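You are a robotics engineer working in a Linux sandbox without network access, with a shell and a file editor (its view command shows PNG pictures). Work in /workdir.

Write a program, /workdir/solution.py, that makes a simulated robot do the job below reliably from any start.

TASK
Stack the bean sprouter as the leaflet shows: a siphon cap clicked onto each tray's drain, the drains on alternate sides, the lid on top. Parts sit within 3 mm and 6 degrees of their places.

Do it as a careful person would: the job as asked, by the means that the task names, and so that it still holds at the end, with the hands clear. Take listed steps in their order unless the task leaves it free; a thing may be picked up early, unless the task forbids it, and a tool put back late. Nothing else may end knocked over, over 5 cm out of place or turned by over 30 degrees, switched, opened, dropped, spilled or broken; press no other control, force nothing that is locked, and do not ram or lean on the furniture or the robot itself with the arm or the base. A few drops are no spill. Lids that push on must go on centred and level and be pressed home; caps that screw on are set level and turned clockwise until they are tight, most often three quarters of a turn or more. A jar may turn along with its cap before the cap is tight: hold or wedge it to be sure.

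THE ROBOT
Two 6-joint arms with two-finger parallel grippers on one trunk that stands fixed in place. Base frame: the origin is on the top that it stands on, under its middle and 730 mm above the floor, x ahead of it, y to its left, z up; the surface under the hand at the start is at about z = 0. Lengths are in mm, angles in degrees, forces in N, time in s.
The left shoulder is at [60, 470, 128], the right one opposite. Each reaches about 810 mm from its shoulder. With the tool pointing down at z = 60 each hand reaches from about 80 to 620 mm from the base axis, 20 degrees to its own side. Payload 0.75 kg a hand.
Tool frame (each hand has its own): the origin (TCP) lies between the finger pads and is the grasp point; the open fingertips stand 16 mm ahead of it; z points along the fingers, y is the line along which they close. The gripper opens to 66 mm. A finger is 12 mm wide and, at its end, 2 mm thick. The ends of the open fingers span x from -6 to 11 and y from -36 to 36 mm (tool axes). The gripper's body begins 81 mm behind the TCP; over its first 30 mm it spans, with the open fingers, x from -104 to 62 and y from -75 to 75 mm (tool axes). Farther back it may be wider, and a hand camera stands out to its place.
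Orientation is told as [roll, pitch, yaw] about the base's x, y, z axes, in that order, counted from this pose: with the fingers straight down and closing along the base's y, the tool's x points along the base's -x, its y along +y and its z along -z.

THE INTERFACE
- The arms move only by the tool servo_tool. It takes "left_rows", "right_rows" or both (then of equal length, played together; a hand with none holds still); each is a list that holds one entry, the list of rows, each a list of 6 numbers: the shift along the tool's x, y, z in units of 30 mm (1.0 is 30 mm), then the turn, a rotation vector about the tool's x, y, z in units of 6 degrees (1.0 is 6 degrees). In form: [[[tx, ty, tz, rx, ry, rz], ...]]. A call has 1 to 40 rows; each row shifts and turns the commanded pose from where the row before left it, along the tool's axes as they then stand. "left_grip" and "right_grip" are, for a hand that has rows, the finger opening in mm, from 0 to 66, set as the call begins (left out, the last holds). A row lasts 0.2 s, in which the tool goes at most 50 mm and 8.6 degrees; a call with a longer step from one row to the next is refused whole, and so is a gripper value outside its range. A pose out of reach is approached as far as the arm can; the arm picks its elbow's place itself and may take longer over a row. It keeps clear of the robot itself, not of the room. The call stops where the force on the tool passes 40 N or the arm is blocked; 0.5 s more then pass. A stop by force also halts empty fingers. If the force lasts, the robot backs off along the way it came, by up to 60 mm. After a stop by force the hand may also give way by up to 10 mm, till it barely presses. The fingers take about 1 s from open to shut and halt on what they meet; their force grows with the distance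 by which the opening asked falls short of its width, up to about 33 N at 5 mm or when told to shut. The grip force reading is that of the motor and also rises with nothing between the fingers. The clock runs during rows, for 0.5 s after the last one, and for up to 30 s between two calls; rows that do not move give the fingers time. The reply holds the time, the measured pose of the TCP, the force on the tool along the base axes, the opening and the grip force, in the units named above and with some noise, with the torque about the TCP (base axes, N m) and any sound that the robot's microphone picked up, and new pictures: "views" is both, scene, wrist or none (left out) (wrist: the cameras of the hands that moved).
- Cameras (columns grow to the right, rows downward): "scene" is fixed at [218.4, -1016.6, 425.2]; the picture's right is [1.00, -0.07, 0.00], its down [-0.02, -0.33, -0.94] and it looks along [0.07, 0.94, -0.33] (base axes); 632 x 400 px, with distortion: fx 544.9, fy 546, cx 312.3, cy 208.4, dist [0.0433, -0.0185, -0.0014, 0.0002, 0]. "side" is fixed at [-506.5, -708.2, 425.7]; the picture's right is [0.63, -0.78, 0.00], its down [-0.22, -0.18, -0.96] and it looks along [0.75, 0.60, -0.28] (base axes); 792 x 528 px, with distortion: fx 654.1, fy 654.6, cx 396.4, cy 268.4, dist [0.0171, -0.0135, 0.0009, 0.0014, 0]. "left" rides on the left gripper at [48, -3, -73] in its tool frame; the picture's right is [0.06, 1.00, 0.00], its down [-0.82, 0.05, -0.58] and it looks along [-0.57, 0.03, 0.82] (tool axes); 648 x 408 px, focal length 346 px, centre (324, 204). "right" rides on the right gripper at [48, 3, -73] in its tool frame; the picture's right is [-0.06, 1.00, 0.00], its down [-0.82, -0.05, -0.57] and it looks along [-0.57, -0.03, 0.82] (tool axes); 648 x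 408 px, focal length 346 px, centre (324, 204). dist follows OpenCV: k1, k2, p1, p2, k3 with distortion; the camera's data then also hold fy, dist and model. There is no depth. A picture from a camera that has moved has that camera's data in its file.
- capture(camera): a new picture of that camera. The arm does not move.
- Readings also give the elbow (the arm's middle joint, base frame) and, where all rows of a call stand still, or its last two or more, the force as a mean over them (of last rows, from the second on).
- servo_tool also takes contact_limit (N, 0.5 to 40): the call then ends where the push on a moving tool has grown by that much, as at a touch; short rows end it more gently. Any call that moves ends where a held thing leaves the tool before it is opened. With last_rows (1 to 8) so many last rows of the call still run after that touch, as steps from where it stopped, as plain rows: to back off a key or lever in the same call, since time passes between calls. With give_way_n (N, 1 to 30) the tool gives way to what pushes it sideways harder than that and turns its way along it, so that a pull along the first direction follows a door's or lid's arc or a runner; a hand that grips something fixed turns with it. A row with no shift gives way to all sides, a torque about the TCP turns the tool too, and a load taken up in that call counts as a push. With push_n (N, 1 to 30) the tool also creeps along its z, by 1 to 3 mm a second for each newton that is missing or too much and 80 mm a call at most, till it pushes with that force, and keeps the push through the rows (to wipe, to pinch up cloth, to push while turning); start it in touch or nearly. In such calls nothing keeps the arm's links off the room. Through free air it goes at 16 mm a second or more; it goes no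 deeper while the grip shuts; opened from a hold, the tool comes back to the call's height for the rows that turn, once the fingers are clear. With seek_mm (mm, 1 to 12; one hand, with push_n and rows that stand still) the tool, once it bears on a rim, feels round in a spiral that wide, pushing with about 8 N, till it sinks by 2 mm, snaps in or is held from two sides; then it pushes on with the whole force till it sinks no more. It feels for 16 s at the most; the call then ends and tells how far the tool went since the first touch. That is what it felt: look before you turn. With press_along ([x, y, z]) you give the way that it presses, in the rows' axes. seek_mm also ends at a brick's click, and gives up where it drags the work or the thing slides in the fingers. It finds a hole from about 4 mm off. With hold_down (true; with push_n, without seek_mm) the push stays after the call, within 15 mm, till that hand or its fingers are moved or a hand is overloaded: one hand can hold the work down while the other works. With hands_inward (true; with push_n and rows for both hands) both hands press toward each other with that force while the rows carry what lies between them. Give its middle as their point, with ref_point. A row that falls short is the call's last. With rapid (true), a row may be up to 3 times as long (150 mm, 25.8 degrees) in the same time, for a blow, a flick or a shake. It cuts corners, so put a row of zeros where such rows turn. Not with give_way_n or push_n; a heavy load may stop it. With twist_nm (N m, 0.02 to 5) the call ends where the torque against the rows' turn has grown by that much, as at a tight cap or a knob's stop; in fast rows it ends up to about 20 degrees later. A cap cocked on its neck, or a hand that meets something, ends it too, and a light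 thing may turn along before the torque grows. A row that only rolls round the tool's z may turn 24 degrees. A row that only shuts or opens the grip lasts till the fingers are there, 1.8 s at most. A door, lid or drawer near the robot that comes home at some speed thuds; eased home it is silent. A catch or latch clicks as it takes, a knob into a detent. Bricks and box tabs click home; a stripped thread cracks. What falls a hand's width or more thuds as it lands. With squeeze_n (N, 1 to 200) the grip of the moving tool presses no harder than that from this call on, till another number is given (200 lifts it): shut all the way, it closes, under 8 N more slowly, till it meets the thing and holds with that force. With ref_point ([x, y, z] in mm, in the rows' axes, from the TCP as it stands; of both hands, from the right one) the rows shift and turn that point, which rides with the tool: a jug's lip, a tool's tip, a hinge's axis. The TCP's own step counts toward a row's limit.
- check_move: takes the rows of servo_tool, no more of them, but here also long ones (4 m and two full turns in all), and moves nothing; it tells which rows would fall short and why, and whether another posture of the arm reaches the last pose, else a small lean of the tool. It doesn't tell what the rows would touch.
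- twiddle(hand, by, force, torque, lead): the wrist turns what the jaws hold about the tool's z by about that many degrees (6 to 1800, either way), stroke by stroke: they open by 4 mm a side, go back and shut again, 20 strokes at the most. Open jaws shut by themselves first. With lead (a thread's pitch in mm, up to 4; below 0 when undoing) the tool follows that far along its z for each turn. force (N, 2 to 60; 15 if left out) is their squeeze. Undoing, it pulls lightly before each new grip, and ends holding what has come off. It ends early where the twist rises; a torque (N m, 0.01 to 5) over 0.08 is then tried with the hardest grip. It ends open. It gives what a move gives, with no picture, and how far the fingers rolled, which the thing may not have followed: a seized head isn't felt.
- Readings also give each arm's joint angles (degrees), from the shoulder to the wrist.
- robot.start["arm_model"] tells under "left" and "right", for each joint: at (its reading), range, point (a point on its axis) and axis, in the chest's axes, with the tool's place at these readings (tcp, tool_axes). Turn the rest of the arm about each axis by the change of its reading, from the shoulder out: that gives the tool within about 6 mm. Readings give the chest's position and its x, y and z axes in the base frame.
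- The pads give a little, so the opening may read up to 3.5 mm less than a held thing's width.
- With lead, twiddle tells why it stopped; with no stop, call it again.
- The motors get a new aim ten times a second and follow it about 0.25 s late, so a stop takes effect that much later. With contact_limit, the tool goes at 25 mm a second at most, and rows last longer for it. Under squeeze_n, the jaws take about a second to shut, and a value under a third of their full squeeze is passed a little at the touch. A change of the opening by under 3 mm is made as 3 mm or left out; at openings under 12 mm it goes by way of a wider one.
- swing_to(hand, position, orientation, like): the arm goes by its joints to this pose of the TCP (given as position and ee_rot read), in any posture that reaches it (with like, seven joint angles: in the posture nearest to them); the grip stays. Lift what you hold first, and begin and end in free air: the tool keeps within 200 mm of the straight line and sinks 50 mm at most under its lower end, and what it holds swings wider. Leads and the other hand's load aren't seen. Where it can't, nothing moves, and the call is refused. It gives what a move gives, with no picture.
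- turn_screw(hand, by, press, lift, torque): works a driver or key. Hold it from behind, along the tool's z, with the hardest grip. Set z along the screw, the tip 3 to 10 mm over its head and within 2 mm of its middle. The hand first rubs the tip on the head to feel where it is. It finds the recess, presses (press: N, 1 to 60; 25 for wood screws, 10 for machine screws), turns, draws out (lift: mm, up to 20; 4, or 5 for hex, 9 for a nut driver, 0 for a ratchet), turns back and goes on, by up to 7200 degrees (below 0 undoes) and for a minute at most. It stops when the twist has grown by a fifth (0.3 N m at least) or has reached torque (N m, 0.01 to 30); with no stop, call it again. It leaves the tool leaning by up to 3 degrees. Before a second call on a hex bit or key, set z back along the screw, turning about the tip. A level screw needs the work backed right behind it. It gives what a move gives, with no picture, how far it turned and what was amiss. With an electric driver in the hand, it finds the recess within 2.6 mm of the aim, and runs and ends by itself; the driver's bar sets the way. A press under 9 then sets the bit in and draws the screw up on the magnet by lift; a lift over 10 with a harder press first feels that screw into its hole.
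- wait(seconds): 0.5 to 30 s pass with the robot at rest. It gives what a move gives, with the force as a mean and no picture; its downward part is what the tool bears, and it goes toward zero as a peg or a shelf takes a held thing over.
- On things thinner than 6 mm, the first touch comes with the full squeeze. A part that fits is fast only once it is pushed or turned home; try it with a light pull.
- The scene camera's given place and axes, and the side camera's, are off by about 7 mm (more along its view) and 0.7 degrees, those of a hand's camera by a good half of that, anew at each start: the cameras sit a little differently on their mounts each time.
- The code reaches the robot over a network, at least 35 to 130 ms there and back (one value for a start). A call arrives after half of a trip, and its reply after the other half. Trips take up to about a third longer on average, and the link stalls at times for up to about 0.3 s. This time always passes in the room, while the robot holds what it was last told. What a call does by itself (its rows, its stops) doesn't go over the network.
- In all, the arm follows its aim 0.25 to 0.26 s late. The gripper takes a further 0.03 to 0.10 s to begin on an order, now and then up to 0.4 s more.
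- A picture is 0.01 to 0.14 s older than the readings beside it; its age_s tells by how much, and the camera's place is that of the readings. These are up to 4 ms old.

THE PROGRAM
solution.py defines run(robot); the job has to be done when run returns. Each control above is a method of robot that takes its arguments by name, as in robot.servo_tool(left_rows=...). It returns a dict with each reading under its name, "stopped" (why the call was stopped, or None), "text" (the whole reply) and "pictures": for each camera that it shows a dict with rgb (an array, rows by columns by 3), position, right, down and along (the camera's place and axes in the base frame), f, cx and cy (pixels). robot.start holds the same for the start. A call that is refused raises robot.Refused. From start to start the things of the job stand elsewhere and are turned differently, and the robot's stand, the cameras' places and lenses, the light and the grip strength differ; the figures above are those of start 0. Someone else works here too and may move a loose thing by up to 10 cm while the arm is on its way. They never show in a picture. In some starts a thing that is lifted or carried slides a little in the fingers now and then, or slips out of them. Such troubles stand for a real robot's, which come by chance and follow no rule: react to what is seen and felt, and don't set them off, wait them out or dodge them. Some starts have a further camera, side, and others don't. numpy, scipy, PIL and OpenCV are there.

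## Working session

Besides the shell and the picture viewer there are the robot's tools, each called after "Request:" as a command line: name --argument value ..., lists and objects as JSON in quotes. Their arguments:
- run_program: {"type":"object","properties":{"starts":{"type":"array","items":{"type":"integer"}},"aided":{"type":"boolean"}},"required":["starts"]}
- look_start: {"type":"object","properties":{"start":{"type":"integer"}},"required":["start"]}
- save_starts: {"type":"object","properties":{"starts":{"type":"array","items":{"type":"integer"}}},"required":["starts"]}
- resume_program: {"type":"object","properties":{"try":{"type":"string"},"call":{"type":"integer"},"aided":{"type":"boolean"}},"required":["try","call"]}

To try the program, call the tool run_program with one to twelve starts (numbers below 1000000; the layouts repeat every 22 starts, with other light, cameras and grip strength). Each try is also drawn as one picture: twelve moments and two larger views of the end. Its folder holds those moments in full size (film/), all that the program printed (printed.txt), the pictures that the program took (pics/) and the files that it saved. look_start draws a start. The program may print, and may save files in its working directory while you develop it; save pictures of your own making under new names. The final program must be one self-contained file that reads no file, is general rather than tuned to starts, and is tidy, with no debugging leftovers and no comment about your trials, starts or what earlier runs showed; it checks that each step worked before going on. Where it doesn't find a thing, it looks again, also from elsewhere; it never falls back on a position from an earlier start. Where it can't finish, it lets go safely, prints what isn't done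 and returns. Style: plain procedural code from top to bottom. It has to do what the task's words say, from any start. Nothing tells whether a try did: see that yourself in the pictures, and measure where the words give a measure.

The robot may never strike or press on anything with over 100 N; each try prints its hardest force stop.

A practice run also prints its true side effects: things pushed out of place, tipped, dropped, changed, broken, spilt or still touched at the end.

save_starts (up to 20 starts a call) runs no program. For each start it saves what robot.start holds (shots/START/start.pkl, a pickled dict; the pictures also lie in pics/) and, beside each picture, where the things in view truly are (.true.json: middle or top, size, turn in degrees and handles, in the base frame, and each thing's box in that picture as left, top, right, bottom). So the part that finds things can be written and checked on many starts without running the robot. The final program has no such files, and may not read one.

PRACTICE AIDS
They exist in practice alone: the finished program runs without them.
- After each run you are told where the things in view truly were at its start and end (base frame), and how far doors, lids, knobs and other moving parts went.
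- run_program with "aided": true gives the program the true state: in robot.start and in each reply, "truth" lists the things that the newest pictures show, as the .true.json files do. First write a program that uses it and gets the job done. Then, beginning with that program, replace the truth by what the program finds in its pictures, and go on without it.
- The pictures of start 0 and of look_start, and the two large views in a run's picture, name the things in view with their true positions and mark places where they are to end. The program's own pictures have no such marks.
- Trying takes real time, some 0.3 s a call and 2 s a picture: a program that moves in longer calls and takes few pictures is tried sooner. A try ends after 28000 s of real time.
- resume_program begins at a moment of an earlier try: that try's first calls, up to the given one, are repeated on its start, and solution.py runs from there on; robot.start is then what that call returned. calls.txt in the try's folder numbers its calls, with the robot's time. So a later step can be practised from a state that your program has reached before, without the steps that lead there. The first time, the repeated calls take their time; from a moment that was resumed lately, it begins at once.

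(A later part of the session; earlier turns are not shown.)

```bash
cd /workdir && cat src/p2_plan.py src/p5_move.py
```

```text
# ---------------------------------------------------------------- the things and the room

TRAYS = ('green', 'yellow', 'orange')
BELOW = {'green': 'dish', 'yellow': 'green', 'orange': 'yellow', 'lid': 'orange'}
TOP = {'dish': 45., 'green': 46., 'yellow': 46., 'orange': 46., 'lid': 10.}
FOOT = 6.
FLOOR = 8.
DRAIN = np.array([45., 0., 25.])
CAP_RADIUS, CAP_LENGTH = 9., 23.

where = {}


def box_points(low, high, spacing):
    """Points on the surface of a box."""
    ticks = [np.linspace(a, b, int((b - a) / spacing) + 2) for a, b in zip(low, high)]
    grid = np.stack(np.meshgrid(*ticks), -1).reshape(-1, 3)
    return grid[((grid == low) | (grid == high)).any(1)]


def solids(name):
    """A thing's boxes in its own frame, as (low corner, high corner, rounding)."""
    if name.startswith('cap'):
        return [((0, 0, -4), (0, 0, 4), 10)]
    if name == 'lid':
        return [((-75, -55, 0), (75, 55, 10), 0), ((-25, -8, 10), (25, 8, 30), 0)]
    if name == 'rack':
        return [((-70, -20, 0), (70, 20, 10), 0), ((-48, -3, 10), (48, 3, 17), 0)]
    if name == 'leaflet':
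        return [((-210, -96.5 + .73 * z, z), (210, 96.5, z + 15), 0) for z in range(0, 265, 15)]
    top = TOP[name]
    return [((-75, -55, 0), (75, 55, FLOOR), 0), ((-75, -55, 0), (-72, 55, top), 0), ((72, -55, 0), (75, 55, top), 0),
            ((-75, -55, 0), (75, -52, top), 0), ((-75, 52, 0), (75, 55, top), 0)]


HAND_BODY = [((-30, -62, -111), (25, 62, -81), 0), ((-32, -30, -200), (27, 30, -111), 0),
             ((-104, -24, -145), (-30, 24, -96), 0), ((36, -14, -100), (62, 14, -72), 0)]
BODY_POINTS = np.vstack([box_points(low, high, 24) for low, high, _ in HAND_BODY])


def hand_points(width):
    """Points on the fingers and on the gripper's body, in the tool frame."""
    z = np.r_[np.arange(16, -40, -5.), -50, -60, -70, -81]
    back, front = np.maximum(-1.4 + .365 * (z - 16), -28), np.minimum(8.3 - .205 * (z - 16), 22)
    fingers = [np.column_stack([x, side * (width / 2 + y), z]) for side in (-1, 1) for x in (back, front)
               for y in (0 * z, 2.1 - .425 * (z - 16))]
    return np.vstack(fingers + [BODY_POINTS])


def rod(start, end, radius):
    along = unit(end - start)
    across = unit(np.cross(along, [.6, .8, .01]))
    pose = from_axes(along, across, np.cross(along, across), start)
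    return pose, (0, 0, 0), (np.linalg.norm(end - start), 0, 0), radius


def as_boxes(boxes):
    """Axes, middles, half sizes and roundings of boxes that are given as (pose, low, high, rounding)."""
    poses, low, high, rounding = (np.array(column, float) for column in zip(*boxes))
    middle = np.einsum('bij,bj->bi', poses[:, :3, :3], (low + high) / 2) + poses[:, :3, 3]
    return poses[:, :3, :3], middle, (high - low) / 2, rounding


def obstacles(hand, without=(), placed=None, other_at=None):
    """All that this hand has to keep clear of, but for the table. Things and the other tool may be thought elsewhere."""
    here = np.eye(4)
    boxes = [(here, (0, 0, 0), (0, 0, 20), 48), (here, (-30, 0, 0), (0, 0, 700), 25),
             (here, (-900, 590, 0), (900, 900, 900), 0)]
    for y in (-470, 470):
        boxes += [(shift(60, y, 0) @ turn(2, a), (-92, -53, 0), (92, 53, 20), 0) for a in (0, 60, 120)]
        boxes.append((here, (60, y, 0), (60, y, 90), 72))
    other = OTHER[hand]
    pose, points, _ = chain(other, joints(other) if other_at is None else solve(other, other_at))
    boxes += [(pose, *solid) for solid in HAND_BODY + [((-28, -70, -81), (22, 70, 16), 0)]]
    boxes += [rod(points[0], points[2], 65), rod(points[2], points[4], 45)]
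    if arm[other]['load']:
        boxes += [(pose @ arm[other]['held'], *solid) for solid in solids(arm[other]['load'])]
    if 'leaflet' not in where:
        boxes += [(here, (390 + .73 * z, -330, z), (700, 330, z + 15), 0) for z in range(0, 265, 15)]
    for name, pose in {**where, **(placed or {})}.items():
        if name not in without and name not in (arm[hand]['load'], arm[other]['load']):
            boxes += [(pose, *solid) for solid in solids(name)]
    return as_boxes(boxes)


def distances(points, boxes):
    """Distance from each point to the nearest box."""
    axes, middle, half, rounding = boxes
    beyond = np.abs((points[None] - middle[:, None]) @ axes) - half[:, None]
    outside = np.sqrt((np.maximum(beyond, 0) ** 2).sum(2))
    return (outside + np.minimum(beyond.max(2), 0) - rounding[:, None]).min(0)


def load_points(hand):
    name = arm[hand]['load']
    if name is None:
        return np.zeros((0, 3))
    points = [box_points(np.subtract(low, r), np.add(high, r), 22) for low, high, r in solids(name)]
    return carry(arm[hand]['held'], np.vstack(points))


def clearance(hand, path, boxes, shape, table=True):
    """Least room that the arm and the points of its tool have along joint positions."""
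    least = 99.
    for q in path:
        if in_range(q) < 0:
            return in_range(q) - 50
        pose, points, _ = chain(hand, q)
        outline = carry(pose, shape)
        forearm = points[2] + np.linspace(0, 1, 7)[:, None] * (points[4] - points[2])
        room = distances(np.vstack([forearm, outline]), boxes)
        room[:7] -= 35
        folded = distances(outline, (np.eye(3)[None], np.array([(points[0] + points[2]) / 2]),
                                     np.array([[0, 0, 60.]]), np.array([65.])))
        least = min(least, room.min(), folded.min(), outline[:, 2].min() if table else 99)
        if least < -20:
            break
    return least


def between(hand, start, end):
    """Joint positions from one to the other; a tray is kept level on the way."""
    path = list(np.linspace(start, end, int(np.abs(end - start).max() / 4) + 2)[1:])
    if arm[hand]['load'] in TRAYS:
        held = arm[hand]['held']
        trays = [forward(hand, q) @ held for q in path[:-1]]
        path[:-1] = [solve(hand, level(tray, tray[2, 3]) @ inverse(held)) for tray in trays]
    return path


def find_way(hand, goal):
    """Joint positions that lead up, across and down to the goal, as low as there is room for; None if there are none."""
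    boxes, shape = obstacles(hand), np.vstack([hand_points(max(arm[hand]['grip'], opening(hand))), load_points(hand)])

    def room(path):
        return clearance(hand, path, boxes, shape)

    def rise(pose):
        """The way straight up, as far as it is within reach and gets no tighter."""
        path = [solve(hand, pose)]
        least = min(16, room(path) - 2) if room(path) > 2 else -40
        for z in np.arange(15, 330 - pose[2, 3], 15):
            q = solve(hand, shift(0, 0, z) @ pose)
            if room([q]) < least:
                break
            path.append(q)
        return path

    def upto(path, z):
        return path[:1] + [q for q in path[1:] if forward(hand, q)[2, 3] < z]

    if room([solve(hand, goal)]) < 0:
        return None
    out, back, chance = rise(tool(hand)), rise(goal), np.random.default_rng(0)
    tries = [(z, None) for z in range(0, 360, 30)]
    tries += [(chance.uniform(100, 300), chance.normal([0, -10, 0, 0, 0, 0], [25, 18, 18, 15, 15, 30])) for _ in range(60)]
    for need in (16, 6):
        for z, detour in tries:
            up, down = upto(out, z), upto(back, z)[::-1]
            via = (up[-1] + down[0]) / 2 + (0 if detour is None else detour)
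            over = up[-1:] + between(hand, up[-1], via) + between(hand, via, down[0])
            if np.abs(np.diff(over, axis=0)).max() < 25 and room(over) >= need:
                return up[1:] + over[1:] + down[1:]
    return None


def view_pose(hand, target, bearing, slant, distance, aim=20):
    """Tool pose from which the camera has the target just above the fingers; slant is counted from straight down."""
    sight = turn(2, bearing) @ turn(1, -slant)
    camera = np.asarray(target, float) + distance * sight[:3, 2]
    return shift(*camera) @ sight @ turn(1, aim) @ DOWN @ shift(*-MOUNT[hand][:3, 3])


# ---------------------------------------------------------------- moving and looking

PAD = shift(3, 0, 10)


def park(hand):
    return shift(270, -470 * SIDE[hand], 250) @ DOWN


def check(hand, stopped):
    if stopped:
        raise Retry('the %s arm was stopped: %s' % (hand, stopped))


def go(hand, pose, speed=30.):
    path = find_way(hand, pose)
    if path is None:
        raise Retry('the %s hand has no free way' % hand)
    check(hand, follow(hand, path, speed))
    learn_lead(hand)


def slide(hand, pose, speed=8., **options):
    """Moves the tool on a straight line."""
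    check(hand, follow(hand, line(hand, tool(hand), pose, 6.), speed, **options))


def raised(pose, height):
    return shift(0, 0, height) @ pose


def shoulder_turn(hand, q, depth):
    """The turn of the shoulder that lowers the tool by so much."""
    pose, points, axes = chain(hand, q)
    return np.degrees(-depth / np.cross(axes[1], pose[:3, 3] - points[1])[2]) * np.eye(6)[1]


def over(hand, pose, height):
    """The pose from which the shoulder alone brings the tool down to the given one."""
    q = solve(hand, pose)
    return forward(hand, q - shoulder_turn(hand, q, height))


def lower(hand, z):
    """Lowers the tool to this height by the shoulder alone: while the other joints rest, it keeps its line."""
    state, q = arm[hand], motors(hand)
    command = solve(hand, state['command'])
    state['sense'][1] = 1
    command[1] = q[1] + lead(hand, q, state['sense'])[1] - .3
    for _ in range(3):
        depth = tool(hand)[2, 3] - z
        if depth < .7:
            break
        step = shoulder_turn(hand, q, depth)
        check(hand, send(hand, [forward(hand, command + step * share) for share in (.25, .5, .75, 1, 1)]))
        command = command + step


def look(hand):
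    return view_of(hand, robot.capture(camera=hand))


def viewpoints(hand, target, slants, distance, boxes, aim=20):
    """Poses with room round them from which the hand's camera sees the target, each with its bearing and slant."""
    shape = np.vstack([hand_points(66), load_points(hand)])
    for slant in slants:
        for bearing in range(0, 360, 15):
            pose = view_pose(hand, target, bearing, slant, distance, aim)
            q = solve(hand, pose)
            if in_range(q) > 4 and clearance(hand, [q], boxes, shape) > 22:
                yield pose, bearing, slant


def travel(hand, pose):
    """The longest way that a joint has to turn to get there."""
    return np.abs(solve(hand, pose) - joints(hand)).max()


def pinch(place, bearing, tilt):
    """Tool pose with the pads at the place. The fingers close across the bearing and point along it by the tilt."""
    return shift(*place) @ turn(2, bearing) @ turn(1, -tilt) @ DOWN @ inverse(PAD)


def room_for(hand, pose, width, boxes, height=35):
    """The room that the hand has on its way straight down to a pose; a joint's degree to spare counts as 2 mm."""
    shape = hand_points(width)
    heights = carry(pose, shape)[:, 2]
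    path = [solve(hand, raised(pose, z)) for z in (0, height / 3, height)]
    spare = 2 * min(in_range(q) for q in path)
    if heights.min() < 1 or spare < 0:
        return -1
    return min(clearance(hand, path, boxes, shape, table=False), heights[-len(BODY_POINTS):].min(), spare)


# ---------------------------------------------------------------- choosing grasps

def seat(name, lower_pose):
    return lower_pose @ shift(0, 0, TOP[BELOW[name]] - FOOT)


def plan_carry(hand, name, seats):
    """Score, grasp and seat of the best way to take a tray by a long wall, or the lid by its knob, to one of the seats."""
    best = (-99, None, None)
    boxes = obstacles(hand, without=[name], other_at=park(OTHER[hand]))
    for place in [(0, 0, 20)] if name == 'lid' else [(0, -53.5, 32), (0, 53.5, 32)]:
        for bearing in (0, 180):
            for tilt in (0, -10, 10, -20, 20, -30, 30):
                grasp = pinch(place, bearing, tilt)
                start = where[name] @ grasp
                room = min(room_for(hand, start, 34, boxes, 60), room_for(hand, raised(start, 45), 66, boxes, 0))
                for pose in seats if room > 4 else ():
                    least = min(room, room_for(hand, pose @ grasp, 26, boxes))
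                    way = np.abs(solve(hand, start) - solve(hand, pose @ grasp)).max()
                    score = min(least, 26) - abs(tilt) / 4 - way / 40
                    if least > 4 and score > best[0]:
                        best = score, grasp, pose
    return best


def posture(pose):
    """1 for a cap that stands on its mouth, -1 for one on its closed end, 0 for one that lies."""
    return int(pose[2, 2] / .85)


def cap_grasps(name, tilts, boxes):
    """Room, opening, tool pose and the cap's pose, with its y along the jaws, for each grasp; the roomiest first."""
    pose, grasps = where[name], []
    if posture(pose):
        sides = [(bearing, 18) for bearing in range(0, 360, 30)]
    else:
        sides = [(heading(pose[:3, 2]) + turned, size) for turned, size in ((0, 18), (180, 18), (90, 23), (270, 23))]
    for bearing, size in sides:
        cap = shift(*pose[:3, 3]) @ turn(2, bearing) @ turn(1, 90 - 90 * posture(pose)) if posture(pose) else pose
        for tilt in tilts:
            tips = 6 * np.cos(np.radians(tilt)) + 5 * abs(np.sin(np.radians(tilt)))
            place = pose[:3, 3] + (5.5 * UP if posture(pose) else 2 * (size == 18) * pose[:3, 2] + (tips - 6) * UP)
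            for higher in (0, 3):
                grasp = pinch(place + higher * UP, bearing, tilt)
                room, width = max((min(room_for('right', grasp, size + 2 * gap, boxes), gap), size + 2 * gap)
                                  for gap in (13, 7, 4))
                if room > 0:
                    grasps.append((room - 2 * higher - (size - 18) / 2 - abs(tilt) / 30, width, grasp, cap))
                if room > 5:
                    break
    return sorted(grasps, key=lambda grasp: -grasp[0])


def free_spots(near, boxes):
    """Places on the table with room round them, the nearest first."""
    spots = np.array([(x, y, 9.) for x in range(130, 480, 30) for y in range(-530, -40, 30)])
    spots = spots[distances(spots, boxes) > 32]
    return spots[np.argsort(np.linalg.norm(spots - near, axis=1))]


def plan_standing(name, boxes):
    """Opening, grasp, cap pose and goal of a move that stands a lying cap on its mouth; None if there is none."""
    if posture(where[name]):
        return None
    for room, width, grasp, cap in cap_grasps(name, (45, 50, -45), boxes):
        held = inverse(grasp) @ cap
        if room < 5 or carry(shift(0, 0, CAP_LENGTH / 2) @ inverse(held), hand_points(width))[:, 2].min() < 3:
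            continue
        for x, y, _ in free_spots(cap[:3, 3], boxes):
            if max(room_for('right', pinch((x, y, 17), bearing, 0), 44, boxes) for bearing in (0, 90, 270)) > 15:
                goals = [shift(x, y, CAP_LENGTH / 2) @ turn(2, spin) for spin in range(0, 360, 30)]
                rooms = [min(room_for('right', goal @ inverse(held), 36, boxes), 18) for goal in goals]
                if max(rooms) > 9:
                    ways = [np.abs(solve('right', goal @ inverse(held)) - solve('right', grasp)).max() for goal in goals]
                    return width, grasp, cap, goals[np.argmax(rooms - np.divide(ways, 50))]
    return None


def plan_laying(name, boxes):
    """The same for a move that lays a cap where, and in such a way that, it can be stood up."""
    for _, width, grasp, cap in cap_grasps(name, (45, -45) if posture(where[name]) else (0, 15, -15, 30, -30), boxes)[:8]:
        held = inverse(grasp) @ cap
        for spot in free_spots(cap[:3, 3], boxes):
            for yaw in range(0, 360, 30):
                if min(room_for('right', pinch(spot + 2 * UP, yaw + off, 45), 44, boxes) for off in (-12, 12)) > 13:
                    for spin in (0, 180):
                        goal = cap_frame(spot, -turn(2, yaw)[:3, 0]) @ turn(2, spin)
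                        if room_for('right', goal @ inverse(held), 36, boxes) > 10:
                            return width, grasp, cap, goal
    return None


def plan_fitting(name, tray, boxes):
    """The same for the move that takes a standing cap to a tray's drain."""
    best, plan = 3, None
    drain = where[tray] @ shift(*DRAIN)
    for tilt in (0, 10, -10, 20, -20, 30):
        for room, width, grasp, cap in cap_grasps(name, [tilt], boxes)[:1]:
            for spin in range(0, 360, 15):
                goal = drain @ turn(2, spin)
                tool_pose = goal @ shift(0, 0, -5) @ inverse(cap) @ grasp
                score = min(room_for('right', tool_pose, 28, boxes, 55), 2 * room, 18) - abs(tilt) / 5
                if score > best:
                    best, plan = score, (width, grasp, cap, goal)
    return plan
```

```bash
cd /workdir && cat src/p3_vision.py src/p4_survey.py
```

```text
# ---------------------------------------------------------------- pictures

TABLE_COLOUR = np.array([104., 127., 153.])
LUMA = np.array([.299, .587, .114], np.float32)
HUES = {'green': (75, 150, .25), 'yellow': (38, 68, .3), 'orange': (8, 36, .27), 'rack': (20, 45, .2),
        'cap': (-22, 8, .35)}


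def view_of(hand, reply):
    """A hand camera's picture with the arm's posture at that moment."""
    picture = reply['pictures'][hand]
    camera = from_axes(picture['right'], picture['down'], picture['along'], picture['position'])
    return {'hand': hand, 'rgb': picture['rgb'], 'f': picture['f'], 'centre': np.array([picture['cx'], picture['cy']]),
            'q': solve(hand, camera @ inverse(MOUNT[hand])), 'width': opening(hand), 'masks': {}}


def tool_of(view):
    return forward(view['hand'], view['q'] + bend(view['hand'], view['q']))


def camera_of(view):
    return tool_of(view) @ arm[view['hand']]['mount']


def project(view, points):
    return points[..., :2] / np.maximum(points[..., 2:], 1) * view['f'] + view['centre']


def pixels(image, places):
    """The image at these places; zero outside of it."""
    places = (np.atleast_3d(places.T).T - .5).astype(np.float32) if places.ndim == 2 else (places - .5).astype(np.float32)
    return cv2.remap(image, places[..., 0], places[..., 1], cv2.INTER_LINEAR)


def balance(views):
    """Channel gains that give the table, the commonest bluish colour, its usual tint."""
    colours = np.vstack([view['rgb'][::4, ::4].reshape(-1, 3) for view in views]).astype(np.float32)
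    colours = colours[(colours.min(1) > 45) & (colours.max(1) < 245)]
    tint = np.log(colours[:, [0, 2]] / colours[:, 1:2])
    tint = tint[tint[:, 1] > tint[:, 0]]
    counts, reds, blues = np.histogram2d(*tint.T, bins=60, range=[[-.6, .3], [-.3, .6]])
    i, j = np.unravel_index(cv2.GaussianBlur(counts, (0, 0), 1.5).argmax(), counts.shape)
    red, blue = np.exp(np.median(tint[np.hypot(*(tint - [reds[i], blues[j]]).T) < .07], 0))
    return (TABLE_COLOUR / TABLE_COLOUR[1] / [red, 1, blue]).astype(np.float32)


def image_of(view):
    if 'image' not in view:
        view['image'] = view['rgb'] * arm[view['hand']]['gain']
    return view['image']


def mask_of(view, kind):
    """1 where the picture has this kind's colour, else 0. Kind 'open' is all that the fingers leave in sight."""
    kind = 'white' if kind in ('dish', 'lid') else kind.rstrip('012')
    if kind in view['masks']:
        return view['masks'][kind]
    if kind == 'open':
        mask = np.zeros(view['rgb'].shape[:2], np.uint8)
        mask[3:-3, 3:-3] = 1
        points = carry(inverse(arm[view['hand']]['mount']), hand_points(view['width'])[:-len(BODY_POINTS)])
        for finger in np.split(points, 2):
            hull = cv2.convexHull(project(view, finger[finger[:, 2] > 8]).astype(np.int32))
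            cv2.fillConvexPoly(mask, hull, 0)
            cv2.polylines(mask, [hull], True, 0, 9)
    else:
        smooth = cv2.GaussianBlur(image_of(view), (0, 0), .8)
        hue, saturation, value = cv2.split(cv2.cvtColor(smooth / 255, cv2.COLOR_RGB2HSV))
        blueness = np.log((smooth[..., 2] + 3) / (smooth[..., 0] + 3))
        if kind == 'table':
            mask = (blueness > .22) & (hue > 180) & (hue < 240)
        elif kind == 'white':
            mask = (blueness < .2) & (saturation < .3) & (value > .3) | (view['rgb'].min(2) > 240)
        else:
            low, high, least = HUES[kind]
            mask = ((hue - low) % 360 < high - low) & (saturation > least) & (value > .1)
    view['masks'][kind] = mask.astype(np.float32)
    return view['masks'][kind]


def peak(strength, offsets):
    """Place and height of each row's highest inner maximum."""
    k = strength[:, 1:-1].argmax(1) + 1
    before, at, after = (strength[np.arange(len(k)), k + d] for d in (-1, 0, 1))
    fraction = np.clip(.5 * (before - after) / np.minimum(before - 2 * at + after, -1e-6), -1, 1)
    return offsets[k] + fraction * (offsets[1] - offsets[0]), at * (at >= before) * (at >= after)


def fall(profile):
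    return profile[:, :-4] + profile[:, 1:-3] - profile[:, 3:-1] - profile[:, 4:]


def across(image, places, normals, offsets):
    return pixels(image, places[:, None] + normals[:, None] * offsets[:, None])


def fit_edges(view, pose, points, edges, normals, prior, spread, scale):
    """Pose in the camera's frame that lays model points on edges. Gives it, the misses and its information."""
    for _ in range(4):
        seen = carry(pose, points)
        miss = ((project(view, seen) - edges) * normals).sum(1)
        slope = np.column_stack([normals, -(normals * seen[:, :2]).sum(1) / seen[:, 2]]) * view['f'] / seen[:, 2:]
        slope = slope @ pose[:3, :3]
        slope = np.column_stack([slope, np.radians(np.cross(points, slope))])
        weight = 1 / (1 + (miss / scale) ** 2) ** 2 / scale ** 2
        information = slope.T @ (slope * weight[:, None])
        pull = slope.T @ (weight * miss) + to_steps(inverse(prior) @ pose) / spread ** 2
        pose = pose @ from_steps(-np.linalg.solve(information + np.diag(1 / spread ** 2), pull))
    return pose, miss, information


def find_mount(views):
    """The camera's place on the gripper, from the edges of the open fingers."""
    view, points, tangents = views[0], [], []
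    corners = np.array([(8.32, 0, 15.93), (-1.43, 0, 15.93), (-21.83, 5.68, -40), (15.68, 17.39, -20), (8.32, 2.14, 15.93)])
    for side in (-1, 1):
        placed = (corners + [0, np.mean([v['width'] for v in views]) / 2, 0]) * [1, side, 1]
        for a, b, count in ((0, 1, 10), (1, 2, 24), (3, 4, 20)):
            points.append(placed[a] + np.linspace(.12, .88, count)[:, None] * (placed[b] - placed[a]))
            tangents.append(np.tile(side * (placed[b] - placed[a]), (count, 1)))
    points, tangents = np.vstack(points), np.vstack(tangents)
    grey = cv2.GaussianBlur(np.mean([np.sqrt(v['rgb'].mean(2)) for v in views], 0).astype(np.float32), (0, 0), .7)
    pose = prior = inverse(MOUNT[view['hand']])
    for reach in (45, 30, 15, 8, 4, 2, 2):
        places = project(view, carry(pose, points))
        along = unit(project(view, carry(pose, points + .01 * tangents)) - places)
        normals, offsets = along[:, ::-1] * [-1, 1], np.arange(-reach - 2, reach + 2.1, .5)
        profile = across(grey, places, normals, offsets)
        offset, strength = peak(-fall(profile) * (profile[:, :-4] > 1.5), offsets[2:-2])
        edges = places + normals * offset[:, None]
        good = (strength > 1.2) & (edges > 5).all(1) & (edges < 2 * view['centre'] - 5).all(1)
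        pose, miss, _ = fit_edges(view, pose, points[good], edges[good], normals[good], prior,
                                  np.array([5, 5, 5, .4, .4, .4]), reach / 4)
    return inverse(pose), (np.abs(miss) < 1).sum() / len(points)


# ---------------------------------------------------------------- outlines of things

def ring(half_x, half_y, radius, z, count=4):
    angles = np.radians(np.linspace(0, 90, count) + 90 * np.arange(4)[:, None])
    corners = np.array([(1, 1), (-1, 1), (-1, -1), (1, -1)]) * [half_x - radius, half_y - radius]
    flat = (corners[:, None] + radius * np.stack([np.cos(angles), np.sin(angles)], -1)).reshape(-1, 2)
    return np.column_stack([flat, np.full(len(flat), z)])


def outline(name, z):
    """Points whose hull is a thing's shape. At height z its foot may be sunk in a tray below."""
    if name.startswith('cap'):
        return np.vstack([ring(r, r, r, at, 7) for r, at in ((8.4, -11.5), (9, -10.9), (9, 10.5), (8, 11.5))])
    top = TOP[name] - .7 * (name != 'lid')
    sunk = np.clip(TOP[BELOW[name]] + where[BELOW[name]][2, 3] - z, 0, FOOT) if name in BELOW and z > 25 else 0
    return np.vstack([ring(74.6, 54.6, 4.4, top), ring(75.2, 55.2, 5, top - .6), ring(75.2, 55.2, 5, FOOT + .6),
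                      ring(74.6, 54.6, 4.4, FOOT), ring(71, 51, .5, sunk, 2)])


def silhouette(view, pose, model, step):
    """Points along the model's silhouette: in its own frame, in the picture, and their outward normals."""
    seen = carry(pose, model)
    flat = project(view, seen)
    a = cv2.convexHull(flat.astype(np.float32), returnPoints=False)[:, 0]
    b = np.roll(a, -1)
    run = flat[b] - flat[a]
    length = np.r_[0, np.cumsum(np.linalg.norm(run, axis=1))]
    at = np.arange(0, length[-1], max(step, length[-1] / 600))
    k = np.searchsorted(length, at, side='right') - 1
    share = (at - length[k]) / (length[k + 1] - length[k])
    share = share * seen[a[k], 2] / (share * seen[a[k], 2] + (1 - share) * seen[b[k], 2])
    points = model[a[k]] + share[:, None] * (model[b[k]] - model[a[k]])
    places, normals = project(view, carry(pose, points)), unit(run[k])[:, ::-1] * [1, -1]
    return points, places, normals * np.sign(((places - flat.mean(0)) * normals).sum(1))[:, None]


def edge_offsets(view, name, places, normals, reach):
    """Where the edge lies along each normal. Colour finds it; brightness, which is sharper, places it."""
    offsets = np.arange(-reach - 2, reach + 2.1, .5)
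    profile = across(image_of(view), places, normals, offsets)
    light = 330 * (profile / 255) ** 2.2 @ LUMA
    offset, strength = peak(np.abs(fall(light)), offsets[2:-2])
    if name in ('dish', 'lid'):
        return offset, strength
    tint = profile - (profile @ LUMA)[..., None]
    tint = (tint * unit(tint[:, :3].mean(1) - tint[:, -3:].mean(1))[:, None]).sum(2)
    rough, contrast = peak(2 * fall(tint), offsets[2:-2])
    sharp = (strength > 30) & (np.abs(offset - rough) < 1.2)
    return np.where(sharp, offset, rough) + .25 * (name != 'yellow'), np.maximum(contrast, sharp * strength)


def fit_outline(view, name, guess, spread, reaches=(24, 12, 6), hidden=None):
    """Fits a thing's silhouette, first to its colour's mask and then to the picture's edges.

    hidden are points in the camera's frame whose hull covers a part of the picture.
    """
    model, mask, free = outline(name, guess[2, 3]), mask_of(view, name), mask_of(view, 'open').copy()
    if hidden is not None:
        hull = cv2.convexHull(project(view, hidden).astype(np.int32))
        cv2.polylines(cv2.fillConvexPoly(free, hull, 0), [hull], True, 0, 7)
    pose = prior = inverse(camera_of(view)) @ guess
    spread, step = np.array(spread, float), 1.5 if name.startswith('cap') else 3
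    if carry(pose, model)[:, 2].min() < 5:
        return None
    for reach in reaches:
        points, places, normals = silhouette(view, pose, model, 2 * step)
        offsets = np.arange(-reach - 4, reach + 5.)
        sums = np.cumsum(across(mask, places, normals, offsets), 1)
        drop = 2 * sums[:, 4:-4] - sums[:, :-8] - sums[:, 8:]
        k = (drop - np.abs(offsets[4:-4]) / reach).argmax(1)
        edges = places + normals * (offsets[4:-4][k, None] + .5)
        good = (drop[np.arange(len(k)), k] > 2.8) & (pixels(free, edges)[0] > .9)
        if good.sum() < 12:
            return None
        pose, _, _ = fit_edges(view, pose, points[good], edges[good], normals[good], prior, spread, reach / 2.5)
    for reach in (3, 2, 2):
        points, places, normals = silhouette(view, pose, model, step)
        offset, strength = edge_offsets(view, name, places, normals, reach)
        edges = places + normals * offset[:, None]
        inside, outside = across(mask, edges, normals, np.array([-3., 3.])).T
        good = (strength > 16) & (inside > .5) & (outside < .5) & (pixels(free, edges)[0] > .9)
        if good.sum() < 20:
            return None
        pose, miss, information = fit_edges(view, pose, points[good], edges[good], normals[good], prior, spread, reach / 2)
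    hits, in_sight = (np.abs(miss) < 1).sum(), (pixels(free, places)[0] > .9).sum()
    return {'view': view, 'name': name, 'seen': pose, 'pose': camera_of(view) @ pose, 'information': information,
            'match': hits / max(in_sight, 1), 'whole': hits / len(points),
            'edges': edges[good], 'normals': normals[good], 'points': points[good], 'miss': miss}


# ---------------------------------------------------------------- the table from above

CELL = 4.
GRID = np.stack(np.meshgrid(np.arange(-40, 700, CELL), np.arange(-640, 600, CELL), [0.]), -1)[:, :, 0]


def from_above(view, kind, heights):
    """Map of the table: 1 where the view shows this colour at all of the heights, -1 where it does not, else 0."""
    back, ground = inverse(camera_of(view)), []
    signed = (2 * mask_of(view, kind) - 1) * mask_of(view, 'open')
    for z in heights:
        seen = carry(back, GRID + z * UP)
        ground.append(pixels(signed, project(view, seen)) * (seen[..., 2] > 20) * (seen[..., 2] < 560))
    return np.min(ground, 0)


def best_box(evidence, half_x, half_y, border=16):
    """Pose and score of the rectangle that best fills the evidence and has none of it round about."""
    reach = int((np.hypot(half_x, half_y) + border) / CELL) + 1
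    x, y = CELL * np.mgrid[-reach:reach + 1, -reach:reach + 1][::-1]
    best, place = -9, None
    for yaw in range(0, 180, 6):
        c, s = np.cos(np.radians(yaw)), np.sin(np.radians(yaw))
        beyond = np.maximum(np.abs(c * x + s * y) - half_x, np.abs(c * y - s * x) - half_y)
        inner, rim, outer = beyond < 0, (beyond < 0) & (beyond > -border), (beyond > 0) & (beyond < border)
        kernel = (inner / inner.sum() + rim / rim.sum() - outer / outer.sum()) / 3
        _, score, _, (column, row) = cv2.minMaxLoc(cv2.filter2D(evidence, -1, kernel, borderType=cv2.BORDER_CONSTANT))
        if score > best:
            best, place = score, shift(*GRID[row, column]) @ turn(2, yaw)
    return place, best


def map_of(views, kind, heights):
    maps = np.array([from_above(view, kind, heights) for view in views])
    return maps.sum(0) / (np.abs(maps).sum(0) + .5)


def in_picture(view, point, margin=0):
    seen = carry(inverse(camera_of(view)), point)
    place = project(view, seen)
    return 20 < seen[2] < 520 and (place > margin).all() and (place < 2 * view['centre'] - margin).all()


def good_fits(views, name, guess, spread, reaches=(24, 12, 6)):
    fits = [fit_outline(view, name, guess, spread, reaches) for view in views if in_picture(view, guess[:3, 3], -40)]
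    return [fit for fit in fits if fit and fit['match'] > .5 and fit['whole'] > .3]


def facing(pose, like):
    """A box's pose or the same turned half round, whichever is nearer to the other pose."""
    return pose if pose[:3, 0] @ like[:3, 0] > 0 else pose @ turn(2, 180)


# ---------------------------------------------------------------- calibration

SAG_USUAL = np.array([0, 0, -.3, .5, .5, 0])
SAG_SPREAD = np.array([.01, .3, .5, .7, .7, .01])


def calibrate(fits):
    """Finds the joints' zero errors and sag, and the places of the things on the table, that suit all fits."""
    names = sorted({fit['name'] for fit in fits})
    spread = np.r_[np.tile(np.r_[np.full(6, 2.), SAG_SPREAD], 2), np.full(3 * len(names), 1e3)]
    for tolerance in (300, 100, 30, 12, 12, 12, 12):
        normal = np.diag(1 / spread ** 2)
        pull = np.concatenate([np.r_[arm[hand]['zero'], arm[hand]['sag'] - SAG_USUAL] for hand in HANDS])
        pull = np.r_[pull, np.zeros(3 * len(names))] / spread ** 2
        for fit in fits:
            hand, q = fit['view']['hand'], fit['view']['q']
            pose, points, axes = chain(hand, q + bend(hand, q))
            seen = pose @ arm[hand]['mount'] @ fit['seen']
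            turned = seen[:3, :3]
            miss = to_steps(inverse(facing(where[fit['name']], seen)) @ seen)
            by_joint = np.hstack([np.radians(np.cross(axes, seen[:3, 3] - points)) @ turned, axes @ turned]).T
            slope = np.zeros((6, len(spread)))
            first, thing = 12 * HANDS.index(hand), 24 + 3 * names.index(fit['name'])
            slope[:, first:first + 12] = np.hstack([by_joint, by_joint * gravity(hand, q)])
            slope[:3, thing:thing + 2], slope[5, thing + 2] = -turned[:2].T, -1
            noise = np.linalg.inv(fit['information'] + np.eye(6) / 400) + .1 ** 2 * by_joint @ by_joint.T
            weight = np.linalg.inv(noise)
            fit['misfit'] = miss @ weight @ miss
            weight /= 1 + fit['misfit'] / tolerance
            normal += slope.T @ weight @ slope
            pull += slope.T @ weight @ miss
        step = -np.linalg.solve(normal, pull)
        for hand, change in zip(HANDS, step[:24].reshape(2, 2, 6)):
            arm[hand].update(zero=arm[hand]['zero'] + change[0], sag=arm[hand]['sag'] + change[1])
        for name, (x, y, yaw) in zip(names, step[24:].reshape(-1, 3)):
            where[name] = shift(x, y, 0) @ where[name] @ turn(2, yaw)


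def blank_out(evidence, pose, half_x, half_y):
    inside = (np.abs(carry(inverse(pose), GRID)[..., :2]) < [half_x, half_y]).all(2)
    return np.where(inside, -1, evidence).astype(np.float32)


def table_area(views):
    """Map with 1 on the table and 0 beside it."""
    bare = cv2.morphologyEx((map_of(views, 'table', (0,)) > .3).astype(np.uint8), cv2.MORPH_OPEN, np.ones((7, 7)))
    return cv2.fillConvexPoly(np.zeros(bare.shape, np.float32), cv2.convexHull(cv2.findNonZero(bare)), 1)


def find_box(views, name, area, spread):
    """Of the rectangles of a thing's colour on the table, the one that its outline suits best, and those fits."""
    evidence = np.where(area > 0, map_of(views, name, (FLOOR, TOP[name] - 1)), -.5).astype(np.float32)
    best, found = .5, (None, [])
    for _ in range(3):
        guess, _ = best_box(evidence, 75, 55)
        evidence = blank_out(evidence, guess, 75, 55)
        fits = good_fits(views, name, guess, spread, (45, 24, 12, 6) if spread[0] > 10 else (24, 12, 6))
        fits = [fit for fit in fits if abs(fit['pose'][2, 3]) < 4 * spread[2] and lean(fit['pose']) < 4 * spread[3]]
        score = sum(fit['whole'] * fit['match'] ** 2 for fit in fits)
        if score > best:
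            best, found = score, (guess, fits)
    return found


def sprout_side(views, name, pose):
    """How much more ragged the tray's floor is at its -x end, where the sprouts lie, than at its drain's end."""
    x, y = np.mgrid[22:58:4., -28:29:4.].reshape(2, -1)
    patch, votes = np.column_stack([x, y, np.full(len(x), 14.)]), []
    for view in views:
        camera = camera_of(view)
        eye, ends = carry(inverse(pose), camera[:3, 3]), []
        grey = np.log(image_of(view).mean(2) + 8)
        ragged = np.abs(cv2.GaussianBlur(grey, (0, 0), .9) - cv2.GaussianBlur(grey, (0, 0), 2.5))
        for points in (patch * [-1, 1, 1], patch):
            at_rim = points + (eye - points) * (TOP[name] - 14) / (eye[2] - 14)
            places = project(view, carry(inverse(camera) @ pose, points))
            seen = (np.abs(at_rim[:, :2]) < [68, 48]).all(1) & (pixels(mask_of(view, 'open'), places)[0] > .9)
            if seen.mean() > .3 and eye[2] > 60 and np.linalg.norm(eye) < 480:
                ends.append(np.median(pixels(ragged, places)[0][seen]) + .003)
        if len(ends) == 2:
            votes.append(np.log(ends[0] / ends[1]))
    return float(np.sum(votes))


def make_sense_of(views):
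    """Calibrates both arms on the pictures and notes where the big things are. Gives the names not found."""
    fits = []
    for names, spread in ((TRAYS, (20, 20, 15, 5, 5, 8)), (('dish', 'lid'), (8, 8, 4, 1.5, 1.5, 5))):
        area = table_area(views)
        for name in names:
            where[name], found = find_box(views, name, area, spread)
            fits += found
            if not found:
                del where[name]
        calibrate(fits)
    for _ in range(2):
        fits = [fit for name in TOP if name in where for fit in good_fits(views, name, where[name], (8, 8, 6, 2, 2, 4))]
        calibrate(fits)
    for name in TRAYS:
        if sprout_side(views, name, where[name]) < 0:
            where[name] = where[name] @ turn(2, 180)
    pose, score = best_box(-map_of(views, 'table', (0,)), 210, 96.5)
    where['leaflet'] = facing(pose, turn(2, heading(pose[:3, 3]) - 90))
    evidence = np.where(area > 0, map_of(views, 'rack', (9,)), -.5)
    for name in TOP:
        evidence = blank_out(evidence, where[name], 80, 60) if name in where else evidence
    where['rack'], score2 = best_box(evidence, 70, 20)
    return fits,score,score2
```

```bash
cd /workdir && cat src/p4b_caps.py src/x_survey.py src/x_cap.py
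```

```text
# ---------------------------------------------------------------- finding the caps

CAP_SPREAD = np.array([5., 5, 5, 15, 15, 15])


def cap_frame(place, axis):
    """A cap's pose from its middle and the way to its closed end; where it lies, y is level."""
    level_axis = unit(np.cross(UP, axis) + [0, 1e-3, 0])
    return from_axes(np.cross(level_axis, axis), level_axis, axis, place)


def red_patches(view):
    """Each red patch's ray in the camera's frame and its area, both for a depth of 1."""
    mask = (mask_of(view, 'cap') * mask_of(view, 'open')).astype(np.uint8)
    _, _, stats, middles = cv2.connectedComponentsWithStats(mask)
    return [(np.r_[(middle + .5 - view['centre']) / view['f'], 1], area / view['f'] ** 2)
            for middle, area in zip(middles[1:], stats[1:, 4]) if area > 30]


def cap_fits(views, guess, reach=14):
    """Fits of a cap's outline to the red patch that lies nearest to the guess in each view."""
    fits = []
    for view in views:
        camera = camera_of(view)
        seen = carry(inverse(camera), guess[:3, 3])
        ways = [ray * seen[2] - seen for ray, area in red_patches(view) if 100 < area * seen[2] ** 2 < 1100]
        way = min(ways, key=np.linalg.norm, default=None)
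        if way is not None and np.linalg.norm(way) < reach:
            fits.append(fit_outline(view, 'cap', shift(*camera[:3, :3] @ way) @ guess, CAP_SPREAD, (6, 4)))
    return [fit for fit in fits if fit and fit['match'] > .5 and fit['whole'] > .35]


def blend(fits, guess, spread):
    """The pose that suits the guess and all fits, the cameras' places being a little unsure."""
    normal, pull = np.diag(1 / np.square(spread)), np.zeros(6)
    for fit in fits:
        noise = np.linalg.inv(fit['information'] / 4 + np.diag(.1 / CAP_SPREAD ** 2)) + np.diag([1, 1, 1, .2, .2, .2])
        normal, pull = normal + np.linalg.inv(noise), pull + np.linalg.solve(noise, to_steps(inverse(guess) @ fit['pose']))
    pose = guess @ from_steps(np.linalg.solve(normal, pull))
    return cap_frame(pose[:3, 3], pose[:3, 2])


def bore_vote(fit):
    """Above 0 if the end in sight bears out that the bore is at -z, below 0 if it is the other way round."""
    view, seen = fit['view'], fit['seen']
    facing_us = -seen[:3, 2] @ unit(seen[:3, 3])
    end, red = np.sign(facing_us) * CAP_LENGTH / 2, image_of(view)[..., 0]
    rim, middle = (pixels(red, project(view, carry(seen, np.vstack([ring(r, r, r, end) for r in radii]))))
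                   for radii in ((7,), (1, 2, 3)))
    dark = np.log((np.percentile(rim, 30) + 5) / (np.percentile(middle, 20) + 5))
    return float(np.clip(.4 - 5 * dark, -2, 1) * np.sign(facing_us) * max(abs(facing_us) - .3, 0) ** 2 * 800 / seen[2, 3])


def fit_cap(views, place):
    """A cap's pose near this place and how sure it is which end is which; None if no cap is there."""
    views = sorted((v for v in views if in_picture(v, place)), key=lambda v: np.linalg.norm(camera_of(v)[:3, 3] - place))[:6]
    best, found = .35, None
    for axis in [turn(2, yaw)[:3, 0] for yaw in range(0, 180, 30)] + [UP]:
        pose = cap_frame(place, axis)
        for _ in range(2):
            fits = cap_fits(views, pose)
            pose = blend(fits, pose, 3 * CAP_SPREAD)
        score = sum(fit['whole'] * np.exp(-np.sum((fit['pose'][:3, 2] - pose[:3, 2]) ** 2) / .05) for fit in fits)
        if score > best:
            best, found = score, (pose, sum(bore_vote(fit) for fit in fits))
    if found and found[1] < 0:
        return cap_frame(found[0][:3, 3], -found[0][:3, 2]), -found[1]
    return found


def resting_place(eye, way):
    """Where a cap that is seen in this direction would lie: in a tray or on the table."""
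    for name in sorted((name for name in TOP if name in where), key=lambda name: -where[name][2, 3]):
        place = eye + way * (where[name][2, 3] + FLOOR + CAP_RADIUS - eye[2]) / way[2]
        if (np.abs(carry(inverse(where[name]), place)[:2]) < [75, 55]).all():
            return place
    return eye + way * (CAP_RADIUS - eye[2]) / way[2]


def red_places(views):
    """Places where the views show something red of a cap's size, the most often seen first."""
    places, leaflet = [], as_boxes([(where['leaflet'], *solid) for solid in solids('leaflet')])
    for view in views:
        camera = camera_of(view)
        for ray, area in red_patches(view):
            eye, way = camera[:3, 3], camera[:3, :3] @ ray
            place = resting_place(eye, way)
            depth = (place - eye) @ camera[:3, 2]
            if (0 < depth < 500 and 60 < area * depth ** 2 < 1100 and place[0] < 640 and place[1] > -595
                    and distances(np.linspace(eye, place, 30), leaflet).min() > 0):
                places.append(place)
    places, found = np.reshape(places, (-1, 3)), []
    while len(places):
        near = np.linalg.norm(places[:, None] - places, axis=2) < 13
        group = near[near.sum(1).argmax()]
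        found.append(np.median(places[group], 0))
        places = places[~group]
    return found

SURVEY = [(380,-390,-20,15,360),(370,-420,-90,20,350),(190,-390,-120,25,340),(260,-200,-90,20,330),(400,-120,10,15,330),(300,-30,20,30,360),(330,-180,45,25,360),(230,0,90,30,350),(240,-10,150,25,330),(160,-160,180,20,340),(310,-370,130,10,330)]
def park(hand): return shift(270,-470*SIDE[hand],250)@DOWN
def go(hand,pose,**o):
    path=find_way(hand,pose)
    if path is None: print('no way',hand,pose[:3,3].round()); return False
    s=follow(hand,path,**o)
    if s: print(s)
    return not s
def run(r):
    global robot
    robot=r; begin_arms()
    for h in HANDS:
        go(h,park(h))
    for h in HANDS:
        s=SIDE[h]; DEV['tag']='survey'
        for x,y,b,sl,d in SURVEY:
            go(h,view_pose(h,(x,y*s,20),b*s,sl,d),views='wrist'); learn_lead(h)
        if h=='right':
            DEV['tag']='cap'
            for k,c in enumerate(truth('siphon cap')):
                for a in (0,180):
                    for sl,da in ((35,0),(35,25),(35,-25),(25,0),(25,40),(25,-40)):
                        T=view_pose(h,c['centre'],c['yaw']+a+da,sl,210); q=solve(h,T)
                        if clearance(h,[q],obstacles(h),hand_points(66))>15 and carry(T,hand_points(66))[:,2].min()>85:
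                            go(h,T,views='wrist'); break
        DEV['tag']='settle'; rng=np.random.default_rng(int(robot.start['left_position'][0]*10))
        for k in range(2):
            T=shift(rng.uniform(180,300),rng.uniform(-60,10)*s,rng.uniform(110,170))@turn(2,90*s+rng.uniform(-120,120))@DOWN
            go(h,T); out=[]
            for i in range(3):
                n=len(LOG); settle(h,T,.8); out.append((len(LOG)-n,float(np.linalg.norm(tool(h)[:3,3]-T[:3,3]).round(1))))
                T=shift(*rng.normal(0,2,3))@T
            DEV.setdefault('out',[]).extend(out)
        DEV['tag']=''; go(h,park(h))
    print(DEV['out'])

def run(r):
    global robot
    robot=r; begin_arms(); cached_survey()
    for h in HANDS: go(h,park(h))
    p=seat('green',where['dish']); goal=take_box('left','green',[p,p@turn(2,180)]); set_box('left','green',goal); go('left',park('left'))
    view=look_at('right',where['green'][:3,3]+30*UP,(15,30),260)
    fit=fit_outline(view,'green',where['green'],(8,8,4,.7,.7,4)); note('tray',to_steps(inverse(where['green'])@fit['pose'])); where['green']=fit['pose']
    B=lambda n:obstacles('right',without=[n])
    name=max(('cap0','cap1','cap2'),key=lambda n:cap_grasps(n,[0],B(n))[0][0]); note(name,where[name][:3,3])
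    inspect_cap(name)
    while posture(where[name])!=1:
        plan=plan_standing(name,B(name)) or plan_laying(name,B(name))
        take_cap(name,*plan[:3]); put_cap(name,plan[3])
    plan=plan_fitting(name,'green',B(name)); take_cap(name,*plan[:3]); goal=plan[3]; st=arm['right']
    from_eye=watch_pose('left','yellow',goal@inverse(st['held'])); go('left',from_eye)
    DEV['tag']='fit'
    at=lambda z:raised(goal,11.5+z)@inverse(st['held'])
    go('right',at(45)); look('right'); look('left')
    slide('right',at(25)); settle('right',at(22)); v=look('right')
    fits=cap_fits([v],tool('right')@st['held']); note('in hand',fits and (to_steps(inverse(st['held'])@st['mount']@fits[0]['seen']),fits[0]['match'],fits[0]['whole']))
    settle('right',over('right',at(0),6)); look('right'); look('left')
    def rel(l): note(l,to_steps(inverse(at(0))@tool('right'))[:3],reading['right_contact_force'],reading['stopped'],[x for x in reading['text'].split('\n') if 'sound' in x or 'click' in x])
    rel('hover')
    lower('right',at(-4)[2,3]); rel('lowered'); look('right'); look('left')
    send('right',[st['command']]*3,push_n=10,seek_mm=4); rel('seek'); look('right'); look('left'); print(reading['text'][:400])
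    for f in (15,22,30):
        send('right',[st['command']]*5,push_n=f); rel('push%d'%f)
    look('right'); look('left'); print(list(reading))
    let_go('right',28,50); look('right'); look('left')
```

Request:
resume_program --try "015_start3" --call 115 --aided true

```text
start 3: the program ran to its end; ended at 256 s after 26 calls; force stops 1, the hardest at 40 N; side effects: none; picture: runs/016_start3/film.png
truly, at the start (base frame, mm): sprouter drip dish middle [296.0, 5.0, 23.0], turned -71.0 degrees; green sprouting tray middle [296.0, 185.0, 23.0], turned -5.0 degrees; yellow sprouting tray middle [294.0, 372.0, 23.0], turned -156.0 degrees; orange sprouting tray middle [239.0, -182.0, 23.0], turned 1.0 degrees; vented sprouter lid middle [364.0, -416.0, 15.0], turned 157.0 degrees; siphon cap middle [186.0, -297.0, 9.0], turned -163.0 degrees; siphon cap middle [382.0, -168.0, 9.0], turned -153.0 degrees; siphon cap middle [190.0, -375.0, 9.0], turned 62.0 degrees; peg rack middle [278.0, -278.0, 9.0], turned -90.0 degrees; leaflet middle [543.0, -4.0, 133.0], turned -94.0 degrees
truly, at the end (base frame, mm): sprouter drip dish middle [296.0, 5.0, 23.0], turned -71.0 degrees; green sprouting tray middle [296.0, 5.0, 62.0], turned -71.0 degrees; yellow sprouting tray middle [294.0, 372.0, 23.0], turned -156.0 degrees; orange sprouting tray middle [239.0, -182.0, 23.0], turned 1.0 degrees; vented sprouter lid middle [364.0, -416.0, 15.0], turned 157.0 degrees; siphon cap middle [186.0, -297.0, 9.0], turned -163.0 degrees; siphon cap middle [310.0, -37.0, 60.0], turned 9.0 degrees; siphon cap middle [190.0, -375.0, 9.0], turned 62.0 degrees; leaflet middle [543.0, -4.0, 133.0], turned -94.0 degrees; peg rack middle [278.0, -278.0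, 9.0], turned -90.0 degrees
0 cap top [314.  -32.6  78.5]
13 [-0.3 -0.2 -5.1] [ 13  76  17 -14 -10  -1] [-0.7, -2.9, 4.6] []
14 [ 0.1  0.4 -5.1] [ 14  82  45 -15 -30   0] [1.8, 1.8, 9.5] []
15 [ 0.2  0.5 -5.1] [ 12  95  61  -8 -51  -4] [4.6, 7.3, 12.3] []
16 [ 0.8  0.9 -5.3] [ 13 108  75  -3 -55 -15] [2.5, 5.3, 14.3] []
17 [ 1.1  0.7 -6.2] [ 20 121  73 -11 -61  -6] [2.1, 2.2, 14.6] ['heard: snap']
18 [ 1.2  0.7 -6.2] [ 19 147  68  -6 -60  -8] [6.7, 11.2, 19.0] []
19 [ 1.2  0.8 -6.2] [ 17 164  79   1 -80 -12] [4.9, 6.5, 20.2] []
20 [ 1.2  0.9 -6.2] [  19  178   94   -7 -103   -9] [3.2, 3.6, 20.7] []
21 [ 1.6  1.3 -5.8] [0 0 0 0 0 0] [-5.5, -8.9, -2.8] ['stopped in row 3 (right hand): the force on the tool passed its limit at 40 N (the readings are from after the stop); the commanded pose is now the measured one']
```

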